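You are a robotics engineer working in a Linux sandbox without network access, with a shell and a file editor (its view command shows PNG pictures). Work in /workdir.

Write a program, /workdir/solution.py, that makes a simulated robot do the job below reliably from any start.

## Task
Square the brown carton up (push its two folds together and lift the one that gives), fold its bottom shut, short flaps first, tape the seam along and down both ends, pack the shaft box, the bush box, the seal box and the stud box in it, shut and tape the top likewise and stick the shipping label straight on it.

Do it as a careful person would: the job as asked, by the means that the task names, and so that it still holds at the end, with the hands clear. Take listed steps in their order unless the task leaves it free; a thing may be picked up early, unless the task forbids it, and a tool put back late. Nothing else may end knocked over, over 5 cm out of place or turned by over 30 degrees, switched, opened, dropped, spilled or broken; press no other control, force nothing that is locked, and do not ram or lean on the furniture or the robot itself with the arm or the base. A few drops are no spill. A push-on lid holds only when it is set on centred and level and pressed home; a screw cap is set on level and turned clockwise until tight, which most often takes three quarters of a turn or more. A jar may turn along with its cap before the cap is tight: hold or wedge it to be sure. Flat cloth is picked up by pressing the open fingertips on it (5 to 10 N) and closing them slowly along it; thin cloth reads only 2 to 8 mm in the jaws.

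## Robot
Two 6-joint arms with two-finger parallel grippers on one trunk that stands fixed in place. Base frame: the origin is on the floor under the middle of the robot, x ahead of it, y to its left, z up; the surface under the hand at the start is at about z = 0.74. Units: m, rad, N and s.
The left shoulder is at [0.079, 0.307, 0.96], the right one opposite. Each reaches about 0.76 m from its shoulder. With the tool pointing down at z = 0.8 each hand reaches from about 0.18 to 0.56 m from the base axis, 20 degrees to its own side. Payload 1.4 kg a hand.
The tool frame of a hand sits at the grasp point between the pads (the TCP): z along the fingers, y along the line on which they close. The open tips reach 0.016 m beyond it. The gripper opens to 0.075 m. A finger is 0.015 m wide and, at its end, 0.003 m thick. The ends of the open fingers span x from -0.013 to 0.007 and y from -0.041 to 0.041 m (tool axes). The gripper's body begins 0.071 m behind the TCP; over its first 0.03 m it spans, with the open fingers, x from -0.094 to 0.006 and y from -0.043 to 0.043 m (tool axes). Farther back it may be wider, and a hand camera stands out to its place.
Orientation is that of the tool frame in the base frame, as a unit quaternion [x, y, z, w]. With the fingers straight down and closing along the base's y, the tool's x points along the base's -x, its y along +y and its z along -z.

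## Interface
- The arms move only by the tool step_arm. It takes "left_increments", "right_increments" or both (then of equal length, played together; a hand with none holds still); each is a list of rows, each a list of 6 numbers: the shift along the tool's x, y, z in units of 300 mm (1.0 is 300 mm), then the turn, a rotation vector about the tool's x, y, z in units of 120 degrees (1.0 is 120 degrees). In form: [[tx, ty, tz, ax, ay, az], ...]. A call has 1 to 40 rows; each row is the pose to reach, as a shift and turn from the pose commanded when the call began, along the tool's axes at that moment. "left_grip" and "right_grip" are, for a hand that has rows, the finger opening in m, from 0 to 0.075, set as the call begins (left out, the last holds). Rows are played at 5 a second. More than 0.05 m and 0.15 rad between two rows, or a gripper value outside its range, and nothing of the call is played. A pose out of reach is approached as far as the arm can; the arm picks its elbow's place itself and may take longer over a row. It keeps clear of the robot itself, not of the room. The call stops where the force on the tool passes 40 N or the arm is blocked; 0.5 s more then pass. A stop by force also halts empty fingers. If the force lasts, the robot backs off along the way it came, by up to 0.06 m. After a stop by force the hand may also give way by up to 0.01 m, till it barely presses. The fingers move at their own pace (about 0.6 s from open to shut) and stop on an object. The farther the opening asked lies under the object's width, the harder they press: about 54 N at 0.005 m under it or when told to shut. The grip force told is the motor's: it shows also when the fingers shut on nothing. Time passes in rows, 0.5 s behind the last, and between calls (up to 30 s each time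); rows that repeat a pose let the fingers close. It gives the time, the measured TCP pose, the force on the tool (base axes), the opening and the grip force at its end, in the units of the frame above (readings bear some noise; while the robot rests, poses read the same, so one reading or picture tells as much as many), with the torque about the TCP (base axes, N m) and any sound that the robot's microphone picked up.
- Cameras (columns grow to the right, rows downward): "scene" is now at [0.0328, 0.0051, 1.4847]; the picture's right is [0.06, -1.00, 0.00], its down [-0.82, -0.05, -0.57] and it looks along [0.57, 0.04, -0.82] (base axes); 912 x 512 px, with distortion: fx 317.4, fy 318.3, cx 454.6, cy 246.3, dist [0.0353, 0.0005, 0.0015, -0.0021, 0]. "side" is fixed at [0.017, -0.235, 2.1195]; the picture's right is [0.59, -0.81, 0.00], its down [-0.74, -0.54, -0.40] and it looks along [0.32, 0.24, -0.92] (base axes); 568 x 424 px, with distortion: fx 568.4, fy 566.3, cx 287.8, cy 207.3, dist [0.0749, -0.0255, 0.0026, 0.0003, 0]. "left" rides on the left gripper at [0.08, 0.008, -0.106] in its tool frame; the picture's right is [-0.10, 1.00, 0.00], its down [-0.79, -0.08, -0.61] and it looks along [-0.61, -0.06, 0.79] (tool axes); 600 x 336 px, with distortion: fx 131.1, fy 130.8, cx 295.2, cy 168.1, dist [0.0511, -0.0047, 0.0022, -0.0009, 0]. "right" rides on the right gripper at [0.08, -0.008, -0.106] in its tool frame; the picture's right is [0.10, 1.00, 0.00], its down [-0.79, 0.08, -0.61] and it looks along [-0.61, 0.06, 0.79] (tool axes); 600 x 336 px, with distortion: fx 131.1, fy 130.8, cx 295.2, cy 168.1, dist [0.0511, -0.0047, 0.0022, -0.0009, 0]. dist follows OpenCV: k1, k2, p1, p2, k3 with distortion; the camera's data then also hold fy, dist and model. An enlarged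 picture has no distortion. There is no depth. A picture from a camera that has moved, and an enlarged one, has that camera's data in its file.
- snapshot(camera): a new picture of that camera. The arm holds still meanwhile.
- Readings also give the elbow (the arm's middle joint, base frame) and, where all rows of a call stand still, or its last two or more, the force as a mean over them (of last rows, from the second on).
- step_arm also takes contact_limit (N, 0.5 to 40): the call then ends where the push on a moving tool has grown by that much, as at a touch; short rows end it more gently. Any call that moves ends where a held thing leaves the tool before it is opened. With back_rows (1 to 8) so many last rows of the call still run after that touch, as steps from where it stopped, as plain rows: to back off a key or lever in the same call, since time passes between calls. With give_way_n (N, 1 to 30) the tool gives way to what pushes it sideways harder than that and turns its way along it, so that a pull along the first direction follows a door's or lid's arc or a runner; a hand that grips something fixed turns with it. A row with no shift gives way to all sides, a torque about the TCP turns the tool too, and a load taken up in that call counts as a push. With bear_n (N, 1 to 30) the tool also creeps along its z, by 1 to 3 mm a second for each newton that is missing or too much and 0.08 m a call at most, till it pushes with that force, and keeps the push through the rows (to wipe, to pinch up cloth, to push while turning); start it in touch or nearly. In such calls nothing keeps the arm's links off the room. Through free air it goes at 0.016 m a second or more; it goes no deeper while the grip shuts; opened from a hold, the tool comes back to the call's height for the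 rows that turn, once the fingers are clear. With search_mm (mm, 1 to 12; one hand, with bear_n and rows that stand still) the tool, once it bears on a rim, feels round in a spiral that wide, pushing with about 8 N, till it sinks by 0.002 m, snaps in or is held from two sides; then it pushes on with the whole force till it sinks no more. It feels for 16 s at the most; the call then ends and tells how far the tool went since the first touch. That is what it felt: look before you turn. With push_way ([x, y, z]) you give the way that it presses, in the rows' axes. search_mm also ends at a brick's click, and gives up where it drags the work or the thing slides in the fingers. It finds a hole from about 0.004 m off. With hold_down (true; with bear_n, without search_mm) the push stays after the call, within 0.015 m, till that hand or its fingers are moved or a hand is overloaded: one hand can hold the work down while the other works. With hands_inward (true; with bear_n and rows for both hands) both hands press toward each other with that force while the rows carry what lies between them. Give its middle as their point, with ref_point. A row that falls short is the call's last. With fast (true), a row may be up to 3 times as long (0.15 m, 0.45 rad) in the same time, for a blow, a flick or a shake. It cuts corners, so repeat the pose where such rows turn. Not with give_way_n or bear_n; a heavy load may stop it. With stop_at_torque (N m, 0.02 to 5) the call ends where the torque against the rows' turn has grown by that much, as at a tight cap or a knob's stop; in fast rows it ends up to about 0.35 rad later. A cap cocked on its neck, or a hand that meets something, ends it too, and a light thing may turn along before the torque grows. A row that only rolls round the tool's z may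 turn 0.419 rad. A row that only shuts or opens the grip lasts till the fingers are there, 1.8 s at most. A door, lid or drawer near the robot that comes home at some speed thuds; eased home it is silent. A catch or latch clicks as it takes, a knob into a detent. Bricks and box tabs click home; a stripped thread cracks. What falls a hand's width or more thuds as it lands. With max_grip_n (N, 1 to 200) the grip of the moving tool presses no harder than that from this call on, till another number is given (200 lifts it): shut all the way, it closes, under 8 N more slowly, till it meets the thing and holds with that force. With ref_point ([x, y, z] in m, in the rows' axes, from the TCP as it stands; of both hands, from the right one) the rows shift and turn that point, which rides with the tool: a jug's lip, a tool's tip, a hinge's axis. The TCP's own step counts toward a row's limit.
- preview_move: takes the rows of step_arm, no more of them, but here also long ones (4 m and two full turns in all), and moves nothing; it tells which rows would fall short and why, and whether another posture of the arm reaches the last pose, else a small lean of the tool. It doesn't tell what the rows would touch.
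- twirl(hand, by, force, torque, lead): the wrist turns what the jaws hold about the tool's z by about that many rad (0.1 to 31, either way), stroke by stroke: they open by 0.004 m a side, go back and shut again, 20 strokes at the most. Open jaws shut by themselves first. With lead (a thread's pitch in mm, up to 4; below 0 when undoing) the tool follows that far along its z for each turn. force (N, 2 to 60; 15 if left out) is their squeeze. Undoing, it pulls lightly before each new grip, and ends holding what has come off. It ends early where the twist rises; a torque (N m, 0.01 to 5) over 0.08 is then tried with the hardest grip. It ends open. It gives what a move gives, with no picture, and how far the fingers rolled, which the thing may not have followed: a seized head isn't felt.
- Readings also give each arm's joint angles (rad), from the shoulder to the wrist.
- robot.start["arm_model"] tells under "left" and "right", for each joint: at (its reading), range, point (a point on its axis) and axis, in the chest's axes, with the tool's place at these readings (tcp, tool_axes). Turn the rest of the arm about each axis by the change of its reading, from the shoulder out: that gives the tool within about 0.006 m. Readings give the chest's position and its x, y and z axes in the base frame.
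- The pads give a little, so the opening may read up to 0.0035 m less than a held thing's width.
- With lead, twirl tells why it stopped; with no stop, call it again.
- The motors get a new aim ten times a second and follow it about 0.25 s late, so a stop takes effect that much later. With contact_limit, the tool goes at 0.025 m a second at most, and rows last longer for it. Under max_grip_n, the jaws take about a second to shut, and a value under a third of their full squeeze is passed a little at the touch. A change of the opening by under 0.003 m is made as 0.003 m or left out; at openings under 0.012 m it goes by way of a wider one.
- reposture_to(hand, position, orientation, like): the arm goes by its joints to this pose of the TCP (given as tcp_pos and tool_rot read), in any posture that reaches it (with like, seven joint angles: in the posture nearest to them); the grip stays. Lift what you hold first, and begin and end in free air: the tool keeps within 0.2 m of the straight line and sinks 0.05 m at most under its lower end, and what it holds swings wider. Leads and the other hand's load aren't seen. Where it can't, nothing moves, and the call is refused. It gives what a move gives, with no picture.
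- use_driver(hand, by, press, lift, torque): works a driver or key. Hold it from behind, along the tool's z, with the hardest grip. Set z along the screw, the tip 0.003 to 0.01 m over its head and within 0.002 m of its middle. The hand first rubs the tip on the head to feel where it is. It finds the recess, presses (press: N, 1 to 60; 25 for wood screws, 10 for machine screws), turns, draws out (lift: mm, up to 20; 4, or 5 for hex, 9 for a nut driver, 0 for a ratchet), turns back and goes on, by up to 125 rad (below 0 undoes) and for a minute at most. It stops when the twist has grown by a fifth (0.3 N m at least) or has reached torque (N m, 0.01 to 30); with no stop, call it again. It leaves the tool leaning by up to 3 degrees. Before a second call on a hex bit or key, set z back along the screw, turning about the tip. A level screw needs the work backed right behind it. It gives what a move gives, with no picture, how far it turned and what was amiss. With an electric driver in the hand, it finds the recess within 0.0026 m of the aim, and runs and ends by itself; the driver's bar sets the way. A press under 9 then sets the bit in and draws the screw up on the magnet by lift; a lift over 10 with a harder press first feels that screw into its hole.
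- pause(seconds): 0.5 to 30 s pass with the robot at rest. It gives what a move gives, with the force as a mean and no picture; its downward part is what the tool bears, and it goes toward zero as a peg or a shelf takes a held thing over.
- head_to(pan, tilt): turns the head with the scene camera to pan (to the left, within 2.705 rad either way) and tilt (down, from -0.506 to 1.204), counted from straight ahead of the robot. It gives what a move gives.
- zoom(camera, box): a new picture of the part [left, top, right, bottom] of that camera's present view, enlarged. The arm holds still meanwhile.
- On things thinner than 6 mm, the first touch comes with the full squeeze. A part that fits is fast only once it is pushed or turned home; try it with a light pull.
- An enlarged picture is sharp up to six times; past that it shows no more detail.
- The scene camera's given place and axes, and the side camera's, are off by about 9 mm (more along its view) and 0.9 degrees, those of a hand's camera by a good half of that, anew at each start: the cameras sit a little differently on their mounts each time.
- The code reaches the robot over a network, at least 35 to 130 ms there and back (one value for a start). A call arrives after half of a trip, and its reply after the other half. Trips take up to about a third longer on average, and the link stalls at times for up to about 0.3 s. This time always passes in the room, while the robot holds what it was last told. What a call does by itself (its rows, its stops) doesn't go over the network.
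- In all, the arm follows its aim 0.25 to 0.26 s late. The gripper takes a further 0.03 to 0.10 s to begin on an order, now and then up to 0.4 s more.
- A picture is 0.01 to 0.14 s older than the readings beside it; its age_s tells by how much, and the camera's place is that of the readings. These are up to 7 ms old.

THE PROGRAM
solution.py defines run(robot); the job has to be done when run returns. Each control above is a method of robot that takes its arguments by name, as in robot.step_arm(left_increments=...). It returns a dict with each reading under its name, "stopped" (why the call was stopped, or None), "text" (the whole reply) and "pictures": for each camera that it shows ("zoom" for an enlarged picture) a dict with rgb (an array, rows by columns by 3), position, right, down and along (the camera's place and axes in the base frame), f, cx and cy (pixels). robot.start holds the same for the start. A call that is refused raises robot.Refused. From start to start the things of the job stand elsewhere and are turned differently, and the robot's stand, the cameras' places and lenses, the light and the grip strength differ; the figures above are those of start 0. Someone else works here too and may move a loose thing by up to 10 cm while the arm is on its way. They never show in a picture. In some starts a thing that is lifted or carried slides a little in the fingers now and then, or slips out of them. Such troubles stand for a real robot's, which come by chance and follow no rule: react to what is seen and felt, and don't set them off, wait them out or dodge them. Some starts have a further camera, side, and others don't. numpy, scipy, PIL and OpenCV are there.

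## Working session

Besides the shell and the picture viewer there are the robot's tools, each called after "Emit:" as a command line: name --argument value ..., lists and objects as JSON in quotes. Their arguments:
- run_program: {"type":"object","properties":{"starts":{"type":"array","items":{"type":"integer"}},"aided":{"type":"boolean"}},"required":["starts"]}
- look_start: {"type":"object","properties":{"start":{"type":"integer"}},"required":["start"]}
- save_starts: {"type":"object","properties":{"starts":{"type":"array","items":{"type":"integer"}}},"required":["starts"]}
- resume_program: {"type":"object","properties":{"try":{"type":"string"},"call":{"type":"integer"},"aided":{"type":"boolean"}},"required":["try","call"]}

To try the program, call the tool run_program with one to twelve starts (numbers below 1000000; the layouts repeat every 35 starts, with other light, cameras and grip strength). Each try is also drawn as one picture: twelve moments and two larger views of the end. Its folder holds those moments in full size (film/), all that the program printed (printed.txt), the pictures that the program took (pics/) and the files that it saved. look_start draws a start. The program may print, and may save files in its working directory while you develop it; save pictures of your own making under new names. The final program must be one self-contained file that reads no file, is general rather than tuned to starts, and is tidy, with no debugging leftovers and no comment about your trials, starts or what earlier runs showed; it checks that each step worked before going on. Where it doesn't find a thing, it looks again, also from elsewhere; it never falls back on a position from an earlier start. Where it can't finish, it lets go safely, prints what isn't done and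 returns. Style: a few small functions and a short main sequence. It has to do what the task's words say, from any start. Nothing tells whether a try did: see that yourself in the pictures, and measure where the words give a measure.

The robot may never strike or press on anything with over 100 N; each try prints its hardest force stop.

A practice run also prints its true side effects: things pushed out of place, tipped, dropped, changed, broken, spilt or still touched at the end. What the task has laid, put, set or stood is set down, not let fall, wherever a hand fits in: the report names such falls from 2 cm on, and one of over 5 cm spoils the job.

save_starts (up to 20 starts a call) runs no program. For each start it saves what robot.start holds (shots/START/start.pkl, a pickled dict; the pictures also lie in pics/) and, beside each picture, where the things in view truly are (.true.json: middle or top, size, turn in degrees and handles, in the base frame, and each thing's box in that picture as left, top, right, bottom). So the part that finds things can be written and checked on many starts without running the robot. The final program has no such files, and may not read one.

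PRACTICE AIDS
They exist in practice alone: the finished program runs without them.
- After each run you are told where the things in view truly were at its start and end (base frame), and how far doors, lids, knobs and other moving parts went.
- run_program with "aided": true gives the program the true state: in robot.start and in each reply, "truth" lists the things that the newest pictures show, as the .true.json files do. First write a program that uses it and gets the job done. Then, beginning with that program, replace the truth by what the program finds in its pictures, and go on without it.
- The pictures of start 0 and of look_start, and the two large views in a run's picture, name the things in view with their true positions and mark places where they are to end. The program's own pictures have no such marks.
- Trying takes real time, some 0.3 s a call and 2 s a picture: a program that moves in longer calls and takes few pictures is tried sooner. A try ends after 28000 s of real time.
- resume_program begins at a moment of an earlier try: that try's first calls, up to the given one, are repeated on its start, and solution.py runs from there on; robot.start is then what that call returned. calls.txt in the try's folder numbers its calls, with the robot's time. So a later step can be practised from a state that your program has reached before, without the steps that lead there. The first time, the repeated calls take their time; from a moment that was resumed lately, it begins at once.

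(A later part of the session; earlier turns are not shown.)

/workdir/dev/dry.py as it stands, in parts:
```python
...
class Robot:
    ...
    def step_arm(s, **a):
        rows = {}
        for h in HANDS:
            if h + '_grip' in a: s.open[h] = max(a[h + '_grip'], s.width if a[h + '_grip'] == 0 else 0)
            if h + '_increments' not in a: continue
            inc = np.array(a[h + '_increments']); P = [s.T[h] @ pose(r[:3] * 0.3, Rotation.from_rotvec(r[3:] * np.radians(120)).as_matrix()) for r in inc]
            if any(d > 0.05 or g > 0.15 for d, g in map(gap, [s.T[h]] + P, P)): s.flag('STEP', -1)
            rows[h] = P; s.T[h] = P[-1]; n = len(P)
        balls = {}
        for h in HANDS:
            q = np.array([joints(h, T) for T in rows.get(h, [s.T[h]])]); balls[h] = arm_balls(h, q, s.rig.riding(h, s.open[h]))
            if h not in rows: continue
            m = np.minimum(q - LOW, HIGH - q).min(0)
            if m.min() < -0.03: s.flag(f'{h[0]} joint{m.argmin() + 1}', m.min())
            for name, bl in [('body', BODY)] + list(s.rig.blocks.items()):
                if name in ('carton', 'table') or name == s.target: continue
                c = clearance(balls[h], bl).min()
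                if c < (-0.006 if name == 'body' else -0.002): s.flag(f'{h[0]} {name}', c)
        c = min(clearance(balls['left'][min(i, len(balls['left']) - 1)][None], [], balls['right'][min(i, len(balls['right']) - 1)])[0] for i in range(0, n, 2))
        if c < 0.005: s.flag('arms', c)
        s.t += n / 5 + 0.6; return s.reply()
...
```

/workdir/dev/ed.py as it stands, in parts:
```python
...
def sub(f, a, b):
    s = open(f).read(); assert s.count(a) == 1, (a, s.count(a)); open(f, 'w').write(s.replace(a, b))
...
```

```bash
cd /workdir; cat src/e_job.py | sed -n 1,700p
```

```text
# ---------------------------------------------------------------- picking and placing

def pick(rig, hand, name, grasp, width, force):
    """Takes a thing by this grasp (a pose in its frame) and lifts it a little; False if the jaws missed it."""
    place, gun = rig.places[name], name == 'gun'
    T, above = place @ grasp, (0.07 if gun else 0.055) * Z
    behind = moved(T, -0.022 * gun * place[:3, 0])
    rig.travel(hand, moved(behind, above), min(0.075, width + 0.03))
    if has_moved(rig, hand, name):
        return False
    rig.track({hand: [moved(behind, above - 0.015 * Z), behind] + [T] * gun}, cap=3)
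    rig.grip(hand, 0, force)
    rig.shift(**{hand: above - 0.017 * Z})
    if abs(rig.opening(hand) - width) > 0.007:
        rig.move({hand: T})
        rig.grip(hand, 0.075)
        rig.shift(**{hand: above})
        return False
    rig.holds[hand], rig.grasps[hand], rig.load[hand] = name, grasp, balls_of(name, np.linalg.inv(grasp))
    del rig.blocks[name]
    return True


def persist(rig, action):
    """Does something with a thing in the hand, and begins anew if the thing slips out."""
    for _ in range(4):
        try:
            return action()
        except Slipped as slip:
            print(slip)
            rig.withdraw()
            find(rig, slip.name)
    raise Trouble('a thing kept slipping from the fingers')


def release(rig, hand, place, spread=0.03):
    name = rig.holds.pop(hand)
    rig.grip(hand, min(0.075, rig.opening(hand) + spread))
    rig.load[hand] = NOTHING
    note(rig, name, place)


def set_down(rig, hand, place):
    T, up = place @ rig.grasps[hand], 0.075 if rig.holds[hand] == 'gun' else 0.065
    rig.travel(hand, moved(T, 0.04 * Z), step=0.03)
    rig.track({hand: moved(T, 0.015 * Z)}, tries=2)
    rig.move({hand: [moved(rig.told[hand], -0.015 * Z), moved(T, -0.002 * Z)]}, 0.008)
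    release(rig, hand, place)
    rig.shift(**{hand: up * Z})


def on_table(rig, points):
    """How far the outermost of these points lies inside the table's edges."""
    return -clearance(np.c_[points[:, :2], np.full((len(points), 2), [-1, 0])][:, None], [rig.table]).max()


def spots(xs, ys, yaws, z=TABLE):
    return [flat(x, y, yaw, z) for x in xs for y in ys for yaw in yaws]


def slide(rig, paths, down, cap):
    """Sets the fingertips down on a thing, and takes it along their paths from where they come to stand."""
    for hand, path in paths.items():
        rig.travel(hand, moved(path[0], 0.03 * Z), 0)
    rig.track({hand: moved(path[0], 0.012 * Z) for hand, path in paths.items()}, cap=3, tries=2)
    rig.slacken(*paths)
    rig.move({hand: [path[0], pushing(hand, path[0], -down * Z)] for hand, path in paths.items()}, 0.01)
    offsets = {hand: (tip_of(rig.at(hand)) - tip_of(path[0])) * [1, 1, 0] for hand, path in paths.items()}
    count = min(map(len, paths.values()))
    for k in (*range(1, count), count - 1):
        ways = {hand: unit_rows(tip_of(path[k]) - tip_of(path[k - 1])) for hand, path in paths.items()}
        rig.track({hand: rig.level(hand, moved(path[k], offsets[hand] + 0.005 * ways[hand])) for hand, path in paths.items()},
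                  cap, step=0.012, push={hand: 2 * way - down * Z for hand, way in ways.items()})
    rig.shift(**dict.fromkeys(paths, 0.05 * Z))


def drag(rig, start, goal, points, down):
    """Slides the carton with a fingertip of each hand on its top, at the first of that hand's points that serves."""
    longest = max(np.linalg.norm(put(goal, point) - put(start, point)) for hand in HANDS for point in points[hand])
    places = [between(start, goal, s) for s in np.linspace(0, 1, 2 * int(longest / 0.05) + 3)]
    paths, some = {}, slice(None, None, len(places) // 2)
    for hand in HANDS:
        def room(path):
            between_arms = min((apart([left], [right]) for left, right in zip(paths.get('left', [])[some], path[some])), default=1)
            return min(0.012, between_arms - 0.005, rig.rate(hand, [moved(T, up * Z) for T in path[some] for up in (0.01, 0.035)], ('carton',)))

        paths[hand] = best([[tip(put(C, point), aim(-azimuth * SIGN[hand], lean)) for C in places]
                            for point in points[hand] for lean in (20, 10, 30) for azimuth in (45, 20, 70, 0)], room, -0.007)
    slide(rig, paths, down, 4.5)


# ---------------------------------------------------------------- the gun

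TAPING_GRASP = pose(HANDLE, aim(180))


def plain_grasp(lean):
    return pose(HANDLE, aim(0, lean))


def gun_room(rig, place, grasps):
    """Room to spare for the gun at this place, and for the hand at these grasps."""
    balls = balls_of('gun', moved(place, 0.012 * Z))
    room = clearance(balls[None], rig.obstacles(('gun', 'table')))[0]
    return min(room, on_table(rig, balls[6:]), *(rig.rate('right', moved(place @ G, up * Z), ('gun',), 0.05) + 0.3 * (up - 0.01) for G in grasps for up in (0.01, 0.05)))


def take_gun(rig, grasp):
    for _ in range(4):
        if 'right' in rig.holds:
            return
        find(rig, 'gun')
        if not pick(rig, 'right', 'gun', grasp, 0.022, 200):
            rig.retire('right')
    if 'right' not in rig.holds:
        raise Trouble('the tape gun could not be taken')


def move_gun(rig, grasp, place):
    def carry():
        take_gun(rig, grasp)
        set_down(rig, 'right', place)

    persist(rig, carry)


def turning_place(rig, C, height, lean):
    """The room at the place on the carton where the gun can lie so that the hand can take it either way round, and that place."""
    def room(T):
        poses = [moved(T @ G, up * Z) for G in (plain_grasp(lean), TAPING_GRASP) for up in (0.02, 0.055)]
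        spare = 0.1 * margin('right', poses)
        return spare - 0.05 if spare < 0 else min(clearance(balls_of('gun', T)[None], rig.obstacles(('gun', 'carton', 'table')))[0], rig.rate('right', poses, ('gun', 'carton'), 0.05))

    xs, ys = (np.arange(-0.06, 0.07, 0.03), np.arange(-0.24, 0.04, 0.03)) if height < 0.05 else ((-0.03, 0), (-0.06, -0.03, 0, 0.03))
    places = [pose(put(C, [x, y, height]), turn(Z, yaw)) @ pose([-0.03, 0, 0]) for x in xs for y in ys for yaw in range(-100, -20, 10)]
    return highest(places, room)


def park_gun(rig):
    """Lays the gun, held for taping, as far to the right as there is room."""
    places = spots(np.arange(0.25, 0.6, 0.03), np.arange(-0.63, -0.1, 0.03), range(75, 300, 15))
    places = sorted((T for T in places if margin('right', T @ TAPING_GRASP) > 0.12), key=lambda T: balls_of('gun', T)[:, 1].max())
    place = next((T for T in places if gun_room(rig, T, [TAPING_GRASP]) > 0.012), None)
    if place is None:
        raise Trouble('there is no room for the tape gun')
    move_gun(rig, TAPING_GRASP, place)


def home_lean(rig, ignore=()):
    return best((15, 25, 8, 0), lambda lean: min(0.015, rig.rate('right', [moved(rig.places['gun home'] @ plain_grasp(lean), up * Z) for up in (0, 0.065)], ('gun', 'table') + ignore)))


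def ready_gun(rig):
    """Turns the gun round, since the wrist can tape with it only when it holds it back to front."""
    lean = home_lean(rig)
    move_gun(rig, plain_grasp(lean), turning_place(rig, rig.places['carton'], 0.012, lean)[1])
    park_gun(rig)


FINISHING = [C for yaw in (25, 0, 90) for C in spots((0.44, 0.48, 0.41), (0.05, 0.09, 0.13), [yaw])]


def return_gun(rig):
    """Lays the gun where it was found; if need be, it is first turned round again on the finished carton."""
    def room(C):
        beside = clearance(balls_of('gun', home)[None], [block(C, *SHAPES['top shut'][0])])[0]
        return min(0.018, standing_room(rig, C, 0.1), beside - 0.025, turning_place(rig, C, top, lean)[0])

    home, top, lean = rig.places['gun home'], CREASE['top'] + 0.003, home_lean(rig, ('carton',))
    if rig.places['gun'][2, 3] < TABLE + 0.05 and not near(rig.places['gun'], home, 0.1, 45):
        C = slide_shut(rig, 'top shut', best(FINISHING, room), lambda C, tries: room(C) > 0.01 - 0.003 * tries)
        rig.retire('left')
        move_gun(rig, TAPING_GRASP, turning_place(rig, C, top, lean)[1])
    for _ in range(3):
        move_gun(rig, plain_grasp(lean), home)
        rig.retire()
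        if near(find(rig, 'gun'), home, 0.03, 20):
            return
    raise Trouble('the tape gun does not lie where it was found')


# ---------------------------------------------------------------- squaring and turning

def at_fold(C, hand, point, lean=45):
    return C @ tip(point, turn(X, -lean * SIGN[hand]) @ aim(0))


def fold_at(angle):
    """The right fold of the carton as it is opened."""
    return np.array([0, -0.12, 0.004]) + 0.168 * turn(X, -angle) @ -Y


def clamp(C, hand, centre, pitch, out=0.0):
    """Fingertips against an end wall."""
    R = turn(Y, pitch) @ axes(turn(X, -78 * SIGN[hand]) @ -Z, Z)
    return C @ tip(centre + (0.12 + out) * SIGN[hand] * Y - 0.005 * R[:, 0], R)


# For each quarter turn: the tilts (0 is bottom up), how far the bottom reaches, the grip point and the jaws' opening.
# The carton may pivot on the fingertips, so it is gripped toward the side that is to come up. Number 0 only carries it.
TURNS = {0: ((0, 0), DEPTH + FLAP, np.array([0, 0, 0.02]), 0.05),
         1: ((-90, 0), DEPTH + FLAP, np.array([-0.026, 0, 0.008]), 0.013),
         2: ((0, -90), DEPTH + 0.004, np.array([0.042, 0, 0]), 0.013),
         3: ((-90, -180), DEPTH + 0.004, np.array([0.031, 0, 0.008]), 0.013)}


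def quarter_turn(number, start, goal):
    """Frames, grip points and angles by which the carton is turned."""
    tilts, bottom, grip, _ = TURNS[number]

    def height(tilt):
        up = np.cos(np.radians(tilt))
        return max(-up * bottom, up * (DEPTH + FLAP)) + 0.089 * abs(np.sin(np.radians(tilt)))

    shares = np.r_[0, np.linspace(0, 1, 10), 1]
    lifts = np.r_[0, 0.015, np.full(9, 0.027 if number else 0.015), 0]
    turned = shares * (tilts[1] - tilts[0])
    return [(between(start, goal, s), (height(tilts[0] + a) + lift) * Z + turn(Y, a) @ grip, a + 90 * (number != 1))
            for s, a, lift in zip(shares, turned, lifts)]


def turn_plan(rig, number, start, goal, ignore=()):
    """The room that a quarter turn leaves, and each hand's best roll for it."""
    stages, rolls, spare = quarter_turn(number, start, goal), {}, 1

    def rate(hand, roll):
        poses = [clamp(C, hand, p, a + roll) for C, p, a in stages[4:9:2]]
        poses += [clamp(C, hand, p, a + roll, out) for C, p, a in (stages[0], stages[-1]) for out in (0, 0.02)]
        return rig.rate(hand, poses, ('carton',) + ignore, TURNS[number][3])

    for hand in HANDS[::-1]:
        room, rolls[hand] = max((rate(hand, roll), roll) for roll in (-90, -75, -60, -45))
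        spare = min(spare, room)
        if ignore and spare < -0.01:
            break
    return spare, rolls


def stations():
    """Places where the carton faces the robot, so that both hands reach it alike."""
    return [flat(x, y, np.degrees(np.arctan2(y, x - 0.06)) + skew)
            for x in (0.39, 0.42, 0.45, 0.48) for y in np.arange(0, 0.21, 0.03) for skew in (-6, -3, 0, 3)]


def outline(C, low, high):
    return put(C, [[x, y, 0] for x in (low[0], high[0]) for y in (low[1], high[1])])


def standing_room(rig, C, half):
    """Room round the carton that reaches so far across, and how safely it stands on the table."""
    rim = np.vstack([rod([x, -0.125, 0.03], [x, 0.125, 0.03], 0, 4) for x in (-half, half)])
    return min(clearance(np.c_[put(C, rim[:, :3]), rim[:, 3]][None], rig.obstacles(('carton', 'table', *BOXES)))[0],
               on_table(rig, outline(C, [-0.04, -0.12], [0.04, 0.12])) - 0.015)


def rate_station(rig, C):
    room = min(standing_room(rig, C, 0.137), 0.01 + 0.1 * pinch_hold('bottom', 1, [(C, 0)])[0])
    return room if room < -0.02 else min(room, short_flap_room(rig, C, 'bottom') + 0.004, *(turn_plan(rig, n, C, C, tuple(BOXES))[0] for n in (1, 2, 3)))


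def rate_bench(rig, C):
    """How well the open carton stands for packing and for folding its short top flaps."""
    return min(standing_room(rig, C, 0.1), 0.1 * margin('left', inside(C, 'stud box', *PACKING['stud box'][:2], 0.02, 0)),
               0.1 * pinch_hold('top', -1, [(C, 0), (C, TRAP)])[0], short_flap_room(rig, C, 'top'))


def rate_squaring(rig, C, station):
    boxes = tuple(BOXES)
    poses = {'left': [at_fold(C, 'left', [0, 0.14, 0.02]), at_fold(C, 'left', [0, 0.12, 0.03], 62)],
             'right': [nudge(C, 0.01, 0, 0.03), cradle(C, 10, 0.06), cradle(C, 90), cradle(C, 135)]}
    rim = np.vstack([rod([x, -0.29, 0.02], [x, 0.12, 0.02], 0, 9) for x in (-0.137, 0, 0.137)])
    room = clearance(np.c_[put(C, rim[:, :3]), rim[:, 3]][None], rig.obstacles(boxes + ('carton', 'table')))[0]
    spare = min(room, on_table(rig, outline(C, [-0.05, -0.29], [0.05, 0.14])) - 0.01,
                *(rig.rate(hand, poses[hand], boxes + ('carton', 'table')) for hand in HANDS))
    return spare - 0.02 if spare < -0.02 else min(spare, turn_plan(rig, 1, C, station, boxes)[0])


def flat_room(C):
    return block(C, [-0.145, -0.3, 0], [0.145, 0.135, 0.2])


def best_place(options, score, least):
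    """The best of these places on the table, made better yet by small steps."""
    rough = best(options, score, least)
    return flat(*climb(lambda values: score(flat(*values)), np.r_[rough[:2, 3], yaw_of(rough)], (0.01, 0.015, 3), 2)[1])


def choose_places(rig):
    """Where the carton is turned, where it is packed, where it is squared and where it is taped."""
    def squaring_score(C):
        return (min(rate_squaring(rig, C, station), 0.012) - 0.01 * gap(C, rig.places['carton'])[0]
                - 0.002 * sum(stands_clear(name, rig.places[name], ([flat_room(C)], None)) < 0 for name in awkward))

    station = best_place(stations(), lambda C: min(rate_station(rig, C), 0.01) - 0.02 * gap(C, flat(0.44, 0, 0))[0], -0.02)
    bench = best([station] + spots((0.39, 0.42, 0.45), (0, 0.04, 0.08), (0, 8)), lambda C: min(rate_bench(rig, C), 0.01) - 0.01 * gap(C, station)[0], 0)
    awkward = [name for name in BOXES if not box_grasps(rig, name, rig.places[name])]
    squaring = best_place(spots(np.arange(0.38, 0.49, 0.02), np.arange(0, 0.22, 0.03), range(-1, 24, 6)), squaring_score, -0.02)
    rig.places.update(station=station, bench=bench, squaring=squaring, **{end + ' taping': taping_place(rig, end, bench) for end in CREASE})


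LEFT_FOLD, RUN_UP, JAWS = 0.121 * Y, 0.016 * Y, 0.028


def squeeze(C, right, fold, force, left_lean=38, lift=1):
    """Commands under which the right hand, at this pose, pushes its fold toward the left fingertip."""
    way = C[:3, :3] @ unit(LEFT_FOLD - fold) * force
    return {'left': pushing('left', at_fold(C, 'left', LEFT_FOLD, left_lean), -way * [0.85, 0.85, 0] - (2 + 0.25 * force) * Z),
            'right': pushing('right', right, way + lift * Z)}


def span(rig):
    return np.linalg.norm(tip_of(rig.at('left')) - tip_of(rig.at('right')))


def nudge(C, jaws, angle, out=0.0):
    """The right hand with its upper fingertip in the middle of the fold; at angle 0 the lower one is on the table."""
< truncated lines 319-402 >
...(lift_fold(rig, C, angles) for angles in ((75,), (90, 105), (120,), (130,))):
            rig.call('pause', seconds=30)
            rig.insist({'right': [cradle(C, a) for a in (120, 105, 90)] + [backed(cradle(C, 85), 0.04)]}, 0.012)
            rig.insist({'left': at_fold(C, 'left', LEFT_FOLD + [0, 0.03, 0.004], 62)}, 0.012)
            rig.shift(left=C[:3, :3] @ [0, 0.03, 0.06])
        else:
            rig.shift(left=C[:3, :3] @ [0, 0.02, 0.05], right=C[:3, :3] @ [0, -0.05, 0.03])


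def can_turn(rig, number, C, least=-0.035):
    return near(C, rig.places['station'], 0.025, 9) or turn_plan(rig, number, C, rig.places['station'])[0] > least


def turn_over(rig, number, start, shape):
    """Turns the carton by a quarter between both hands and sets it down at the station, where it should have this shape."""
    rolls = turn_plan(rig, number, start, rig.places['station'])[1]
    log('turn', number, turn_plan(rig, number, start, rig.places['station'])[0], rolls)
    plan, gives = quarter_turn(number, start, rig.places['station']), dict.fromkeys(HANDS, 0.0)

    def poses(stages, out=0.0, force=0.0):
        return {hand: [pushing(hand, clamp(C, hand, p, a + rolls[hand], gives[hand] + out), -force * SIGN[hand] * C[:3, 1]) for C, p, a in stages]
                for hand in HANDS}

    for hand, (T,) in poses(plan[:1], 0.02).items():
        rig.travel(hand, T, TURNS[number][3])
    rig.move(poses(plan[:1]), 0.012)
    rig.move(poses(plan[:1], force=6), 0.011)
    gives = {hand: np.clip(SIGN[hand] * start[:3, 1] @ (tip_of(rig.at(hand)) - tip_of(T)), -0.025, 0.025) for hand, (T,) in poses(plan[:1]).items()}
    log(' gives', gives)
    for stages in (plan[:2], plan[2:7], plan[7:-1], plan[-1:]):
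        rig.insist(poses(stages, force=6.3), 0.011)
        log(' turning', turn_report(rig, stages[-1]))
    rig.move(poses(plan[-1:], 0.008), 0.006)
    rig.move(poses(plan[-1:], 0.04))
    note(rig, 'carton', rig.places['station'], shape)


def turn_bottom_up(rig):
    C = square_up(rig)
    if not can_turn(rig, 1, C):
        raise Trouble('the carton lies where it cannot be turned')
    turn_over(rig, 1, C, 'bottom open')
    if not stands_up(rig):
        raise Trouble('the carton did not turn')


# ---------------------------------------------------------------- the flaps

TRAP = 47   # bent so far, a long flap stays over the short ones


def on_flap(C, end, way, angle, R, out, aside, up=0.068):
    """The hand, turned by R, with its fingertip on the outside of the flap that folds this way."""
    crease = CREASE[end] * Z - way * [WIDTH, LENGTH, 0] - 0.0035 * abs(way[1]) * Z
    return C @ tip(crease + aside + turn(np.cross(Z, way), angle) @ (up * Z - out * way), R)


def short_flap(C, end, hand, skew, angle, out=0.002):
    R = aim(-90 * SIGN[hand] + skew, np.interp(angle, [0, 30, 70, 97, 130, 155], [60, 45, 45, 32, 24, 15]))
    return on_flap(C, end, -SIGN[hand] * Y, angle, R, out, 0.025 * (end == 'top' and hand == 'right') * X)


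def short_flap_skew(rig, C, end, hand):
    """The room that a hand has at its short flap, and how far it is best turned for it."""
    return max((min(0.012, rig.rate(hand, [short_flap(C, end, hand, skew, *at) for at in ((0, 0.04), (30, 0.06), (70,), (97,), (125,), (155,))], ('carton', *BOXES)))
                - 1e-5 * abs(skew), skew) for skew in (0, -12, 12, -24, 24))


def short_flap_room(rig, C, end):
    return min(short_flap_skew(rig, C, end, hand)[0] for hand in HANDS)


def long_flap(C, end, hand, angle, out=0.003, azimuth=-125, up=0.068):
    """The left fingertip on the outside of the far long flap, or the right one on that of the near one."""
    aims = ((azimuth, 50, 0), (-90, 25, -22)) if hand == 'left' else ((0, 65, 0), (0, 35, 0))
    R = aim(*(np.interp(angle, [0, 90], pair) for pair in zip(*aims)))
    return on_flap(C, end, -SIGN[hand] * X, angle, R, out, 0, up)


def pinch(C, end, hold, angle, out=0.0):
    """The left jaws round a long flap's edge; the hold tells which flap (1 is the far one), where along it and the hand's lean."""
    side, along, lean = hold
    return C @ pose([side * WIDTH, along, CREASE[end]], turn(Y, -side * angle)) @ pose((0.072 + 0.004 * (lean > 70) + out) * Z, aim(-90, lean))


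def pinch_hold(end, side, stages):
    """The margin that the joints can keep through stages of the carton's place and the flap's angle, and the hold to take.

    A hand that leans much may meet the flap's edge with its body, so that is the last choice."""
    holds = [(side, *way) for way in ((0.06, 50), (0.02, 50), (0.06, 62), (0.02, 56), (0.02, 62), (0.03, 68), (0.02, 75))]
    margins = {hold: min(0.15, margin('left', [pinch(C, end, hold, angle, out) for C, angle in stages for out in (0, 0.04)])) for hold in holds}
    return max(margins.values()), max(holds, key=lambda hold: min(margins[hold], 0.15 if hold[2] < 65 else 0.05))


def take_flap(rig, C, end, hold, angle):
    rig.travel('left', pinch(C, end, hold, angle, 0.04), 0.07)
    rig.track({'left': [pinch(C, end, hold, angle, out) for out in (0.025, 0)]}, cap=3)
    if rig.grip('left', 0) > 0.012:
        log('REGRIP', hold, rig.opening('left'))
        rig.grip('left', 0.06)
        rig.track({'left': pinch(C, end, hold, angle, 0.007)}, cap=3, tries=2)
        rig.grip('left', 0)


def leave_flap(rig, C, end, hold, angle):
    rig.grip('left', 0.05)
    rig.shift(left=pinch(C, end, hold, angle, 0.02)[:3, 3] - pinch(C, end, hold, angle)[:3, 3])
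    rig.track({'left': pinch(C, end, hold, angle, 0.052)}, cap=3, tries=2)


def bend(rig, on, spans, cap=12, force=0, brace=None):
    """Bends flaps through their spans of angles and tells how far it got; the fingertips wait for the card, so as not to slide down it.

    brace gives the hand that keeps the carton in place meanwhile, its pose and how hard it bears down."""
    angle, last, stalls = min(a for a, _ in spans.values()), max(b for _, b in spans.values()), 0
    for _ in range(8 + int(last - angle) // 8):
        goals, ways, push = {}, {}, {}
        for hand, span in spans.items():
            a = np.clip(angle, *span)
            goals[hand], ways[hand] = on(hand, a), unit(tip_of(on(hand, a + 1)) - tip_of(on(hand, a - 1)))
            push[hand] = force * min(1, (a - span[0]) / 28) * ways[hand]
        if brace:
            (hand, T, down), (bender,) = brace, spans
            goals[hand], ways[hand] = rig.level(hand, T) if down else T, ways[bender] * [-1, -1, 0]
            push[hand] = max(push[bender], rig.force(bender) * (down > 0), key=ways[bender].dot) * [-1, -1, 0] - down * Z
        rig.track(goals, cap, push=push)
        lag = sum((tip_of(T) - tip_of(rig.at(hand))) @ ways[hand] for hand, T in goals.items()) / len(spans) / 0.0012
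        log(' bend', round(angle), round(lag))
        stalls = (stalls + 1) * (lag > 19)
        if angle == last and lag < 6 or stalls > 3:
            break
        angle = min(last, angle + np.clip(20 - lag, 0, 14))
    return angle


def bend_short_flaps(rig, end):
    """Bends both flaps far in and holds them, since card springs back; over the boxes the near long flap traps the right one."""
    C, angles = on_station(rig) if end == 'bottom' else on_bench(rig), rig.flaps
    deepest = {'left': 155, 'right': 155} if end == 'bottom' else {'left': 146, 'right': 97}
    skews = {hand: short_flap_skew(rig, C, end, hand)[1] for hand in HANDS}
    first = {hand: np.clip(angles[hand] - 10, -5, 70) for hand in HANDS}

    def on(hand, *at):
        return short_flap(C, end, hand, skews[hand], *at)

    def leave(*hands):
        rig.insist({hand: [on(hand, a) for a in np.linspace(deepest[hand], 45, 8)] + [on(hand, 30, 0.06)] for hand in hands}, 0.025)

    for hand in HANDS:
        rig.travel(hand, on(hand, first[hand], 0.04), 0)
    rig.track({hand: on(hand, first[hand], 0.015) for hand in HANDS}, cap=3)
    note(rig, 'carton', C, end + ' folded')
    ahead = max(HANDS, key=first.get)
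    if abs(first['left'] - first['right']) > 25:
        first[ahead] = 97
        bend(rig, on, {ahead: (angles[ahead], 97)})
    if bend(rig, on, {hand: (first[hand], deepest[hand]) for hand in HANDS}) < 55:
        rig.insist({hand: on(hand, 20, 0.06) for hand in HANDS}, 0.02)
        return clear_long_flap(rig, end)
    rig.call('pause', seconds=30)
    if end == 'bottom':
        leave(*HANDS)
    else:
        leave('left')
        turn_long_flap(rig, find_held_carton(rig, 'top folded'), end, -1, (max(0, angles['near']), TRAP, 28), lambda: leave('right'))
    rig.retire()


def turn_long_flap(rig, C, end, side, angles, meanwhile=lambda: None):
    """Takes a long flap by its edge at the first angle, keeps it at the second for a while and lets it go at the third."""
    start, turned, rest = angles
    hold = pinch_hold(end, side, [(C, start), (C, turned)])[1]
    take_flap(rig, C, end, hold, start)
    rig.track({'left': [pinch(C, end, hold, a) for a in (*np.linspace(start, turned, 5)[1:], turned)]}, cap=4, step=0.01)
    rig.call('pause', seconds=10)
    meanwhile()
    rig.track({'left': [pinch(C, end, hold, a) for a in np.linspace(turned, rest, 3)[1:]]}, cap=4, step=0.01)
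    leave_flap(rig, C, end, hold, rest)


def clear_long_flap(rig, end):
    """Bends outward the long flap that leans in most, since the short ones catch on its edges."""
    rig.retire()
    C = find_carton(rig)
    angle, side = max((rig.flaps['far'], 1), (rig.flaps['near'], -1))
    turn_long_flap(rig, C, end, side, (angle, -34 if end == 'top' else -15, -6))
    rig.retire()


def fold_short_flaps(rig, end):
    for tries in range(4):
        find_carton(rig)
        if rig.flaps['left'] > 76 and rig.flaps['right'] > 89 - 4 * max(tries, 1):
            return
        if tries < 3:
            bend_short_flaps(rig, end)
    raise Trouble('the short flaps would not stay in')


def swing_to(rig, end, goal):
    """Slides and turns the open carton, which has just been seen, by one of its long flaps.

    Where it is then seen tells how far across it the left fingertips lie from their readings."""
    C, missed = rig.places['carton'], 0
    for tries in range(3):
        if near(C, goal, 0.015 + 0.004 * tries, 4.5 + 1.5 * tries):
            break
        places, angles = [between(C, goal, s) for s in np.linspace(0, 1, 6)], {1: rig.flaps['far'], -1: rig.flaps['near']}
        holds = [pinch_hold(end, side, [(T, angle) for T in (*places[::2], goal)]) for side, angle in angles.items() if side != missed]
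        hold = max(holds, key=lambda pair: min(pair[0], 0.03) - 0.001 * angles[pair[1][0]] + 0.02 * pair[1][0])[1]
        rig.retire('right')
        take_flap(rig, C, end, hold, angles[hold[0]])
        missed = hold[0] * (rig.opening('left') < 0.001)
        path = [C] if missed else places[1:] + [goal]
        rig.track({'left': [pinch(T, end, hold, angles[hold[0]]) for T in path]}, cap=6, step=0.012)
        pinched = tip_of(rig.at('left'))
        leave_flap(rig, path[-1], end, hold, angles[hold[0]])
        note(rig, 'carton', path[-1], rig.shape)
        C = find_carton(rig)
        if hold[0] == 1 and angles[1] < 12 and not missed:
            rig.astray = WIDTH - 0.002 - put(np.linalg.inv(C), pinched)[0]
            log('astray', rig.astray)
    return C


def on_bench(rig):
    """Where the upright carton, which has just been seen, stands after it has been moved to the bench if need be."""
    return rig.places['carton'] if rate_bench(rig, rig.places['carton']) > 0.003 else swing_to(rig, 'top', rig.places['bench'])


def on_station(rig):
    """Where the carton, just seen bottom up, stands after it has been squared at the station if need be.

    It shears at a touch while its flaps are up, so it is carried between both hands, which squares it too."""
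    station = rig.places['station']
    for _ in range(3):
        C = rig.places['carton']
        if abs(rig.skew) < 4.5 and (near(C, station, 0.015, 4) or short_flap_room(rig, C, 'bottom') > 0):
            break
        if min(rig.flaps[hand] for hand in HANDS) > 60:
            return swing_to(rig, 'bottom', station)
        if can_turn(rig, 0, C):
            turn_over(rig, 0, C, rig.shape)
            find_carton(rig)
        else:
            swing_to(rig, 'bottom', station)
    return rig.places['carton']


# Over the boxes the short flaps may stand a little proud, and only the near long flap, which lies over them, can press them down.
BENDERS = {'bottom': ('left', 'right'), 'top': ('right', 'left')}


def long_flap_azimuth(rig, C, end, ignore=()):
    """The room that the hands have at the long flaps, and from where the left one best comes."""
    first, second = BENDERS[end]

    def room(azimuth):
        ways = {hand: [long_flap(C, end, hand, *at, azimuth=azimuth) for at in ((0, 0.035), (35, 0.05), (52,), (88,))] for hand in HANDS}
        brace = [long_flap(C, end, second, a, 0, azimuth, 0.04) for a in (0, 28)]
        phases = ({first: ways[first], second: brace}, {first: ways[first][-1:], second: ways[second]})
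        return min(0.012, apart(**phases[0]) - 0.005, apart(**phases[1]), *(rig.rate(hand, ways[hand], ('carton', *ignore)) for hand in HANDS)) - 1e-5 * azimuth

    return highest((-155, -145, -135, -125, -115), room)


def bend_long_flaps(rig, C, end, angles, again):
    """Bends one long flap down after the other, and the other hand keeps the carton from sliding away.

    When this is done again, that hand bears down harder and farther from the flap's edge."""
    def on(hand, angle, out=0.003, up=None):
        return long_flap(C, end, hand, angle, out, azimuth, up or 0.068 + again * (-0.00015 * angle if hand == first else 0.007 - 0.00008 * angle))

    azimuth, (first, second), down = long_flap_azimuth(rig, C, end)[1], BENDERS[end], 15 if again else 11
    for hand in HANDS[::-1]:
        rig.travel(hand, on(hand, angles[hand], 0.035), 0.04 * (hand == 'right'))
    rig.track({second: on(second, angles[second], 0.015, 0.04)}, cap=3)
    brace = second, on(second, angles[second], 0, 0.04), 0
    for hand in (first, second):
        rig.slacken(hand)
        rig.track({hand: on(hand, angles[hand], 0.015)}, cap=3)
        bend(rig, on, {hand: (angles[hand] - 5, 88)}, 7, 4.5, brace)
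        brace = hand, on(hand, 88), down
        rig.slacken(hand)
        rig.move({hand: pushing(hand, on(hand, 88), -down * Z)}, 0.012)
    rig.call('pause', seconds=4)
    rig.move({hand: [on(hand, a) for a in (75, 62, 50)] + [on(hand, 35, 0.05)] for hand in HANDS}, 0.02)


def fold_long_flaps(rig, end):
    """Turns the carton to where it is taped, and bends its long flaps until they stay half shut.

    If neither of them has given, a short flap has risen between them and is bent in again."""
    for tries in range(4):
        C = find_carton(rig)
        if tries in (1, 2) and max(rig.flaps['far'], rig.flaps['near']) < 30:
            bend_short_flaps(rig, end)
            C = find_carton(rig)
        if rig.flaps['far'] < 25 or not near(C, rig.places[end + ' taping'], 0.045, 15):
```

```bash
cd /workdir; cat dev/lib.py; cat dev/ed.py; python3 - <<'E'
exec(open('dev/ed.py').read())
sub('/workdir/dev/dry.py', "max(a[h + '_grip'], s.width if a[h + '_grip'] == 0 else 0)", "max(a[h + '_grip'], (s.width or 0.003) if a[h + '_grip'] == 0 else 0)")
E
(timeout 280 python3 dev/dry.py 1 18 24 > /tmp/d1.txt 2>&1 &) ; (timeout 280 python3 dev/dry.py 1 18 12 > /tmp/d2.txt 2>&1 &) ; sleep 1
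```

```text
import glob, json, pickle, sys
import numpy as np
from PIL import Image
for f in sorted(glob.glob('/workdir/src/*.py')):
    if 'e_job' in f and 'survey' not in globals(): survey=None
    exec(open(f).read())
np.set_printoptions(precision=3, suppress=True, linewidth=200)
log=print
def pic(f):
    c=json.load(open(f[:-4]+'.json')); c['rgb']=np.array(Image.open(f).convert('RGB')); return c
class Fake(Rig):
    def __init__(s):
        s.blocks={}; s.places={}; s.load={h:np.zeros((0,4)) for h in HANDS}; s.now={'left_opening':0.075,'right_opening':0.075}
K, B, T, S, J = (f'/workdir/src/{n}.py' for n in ('a_kin', 'b_rig', 'c_things', 'd_see', 'e_job'))
def sub(f, a, b):
    s = open(f).read(); assert s.count(a) == 1, (a, s.count(a)); open(f, 'w').write(s.replace(a, b))
def cut(f, start, stop, new=''):
    s = open(f).read(); assert s.count(start) == 1, (start, s.count(start)); i = s.index(start); k = s.index(stop, i + len(start)) if stop else len(s)
    open(f, 'w').write(s[:i] + new + s[k:])
```

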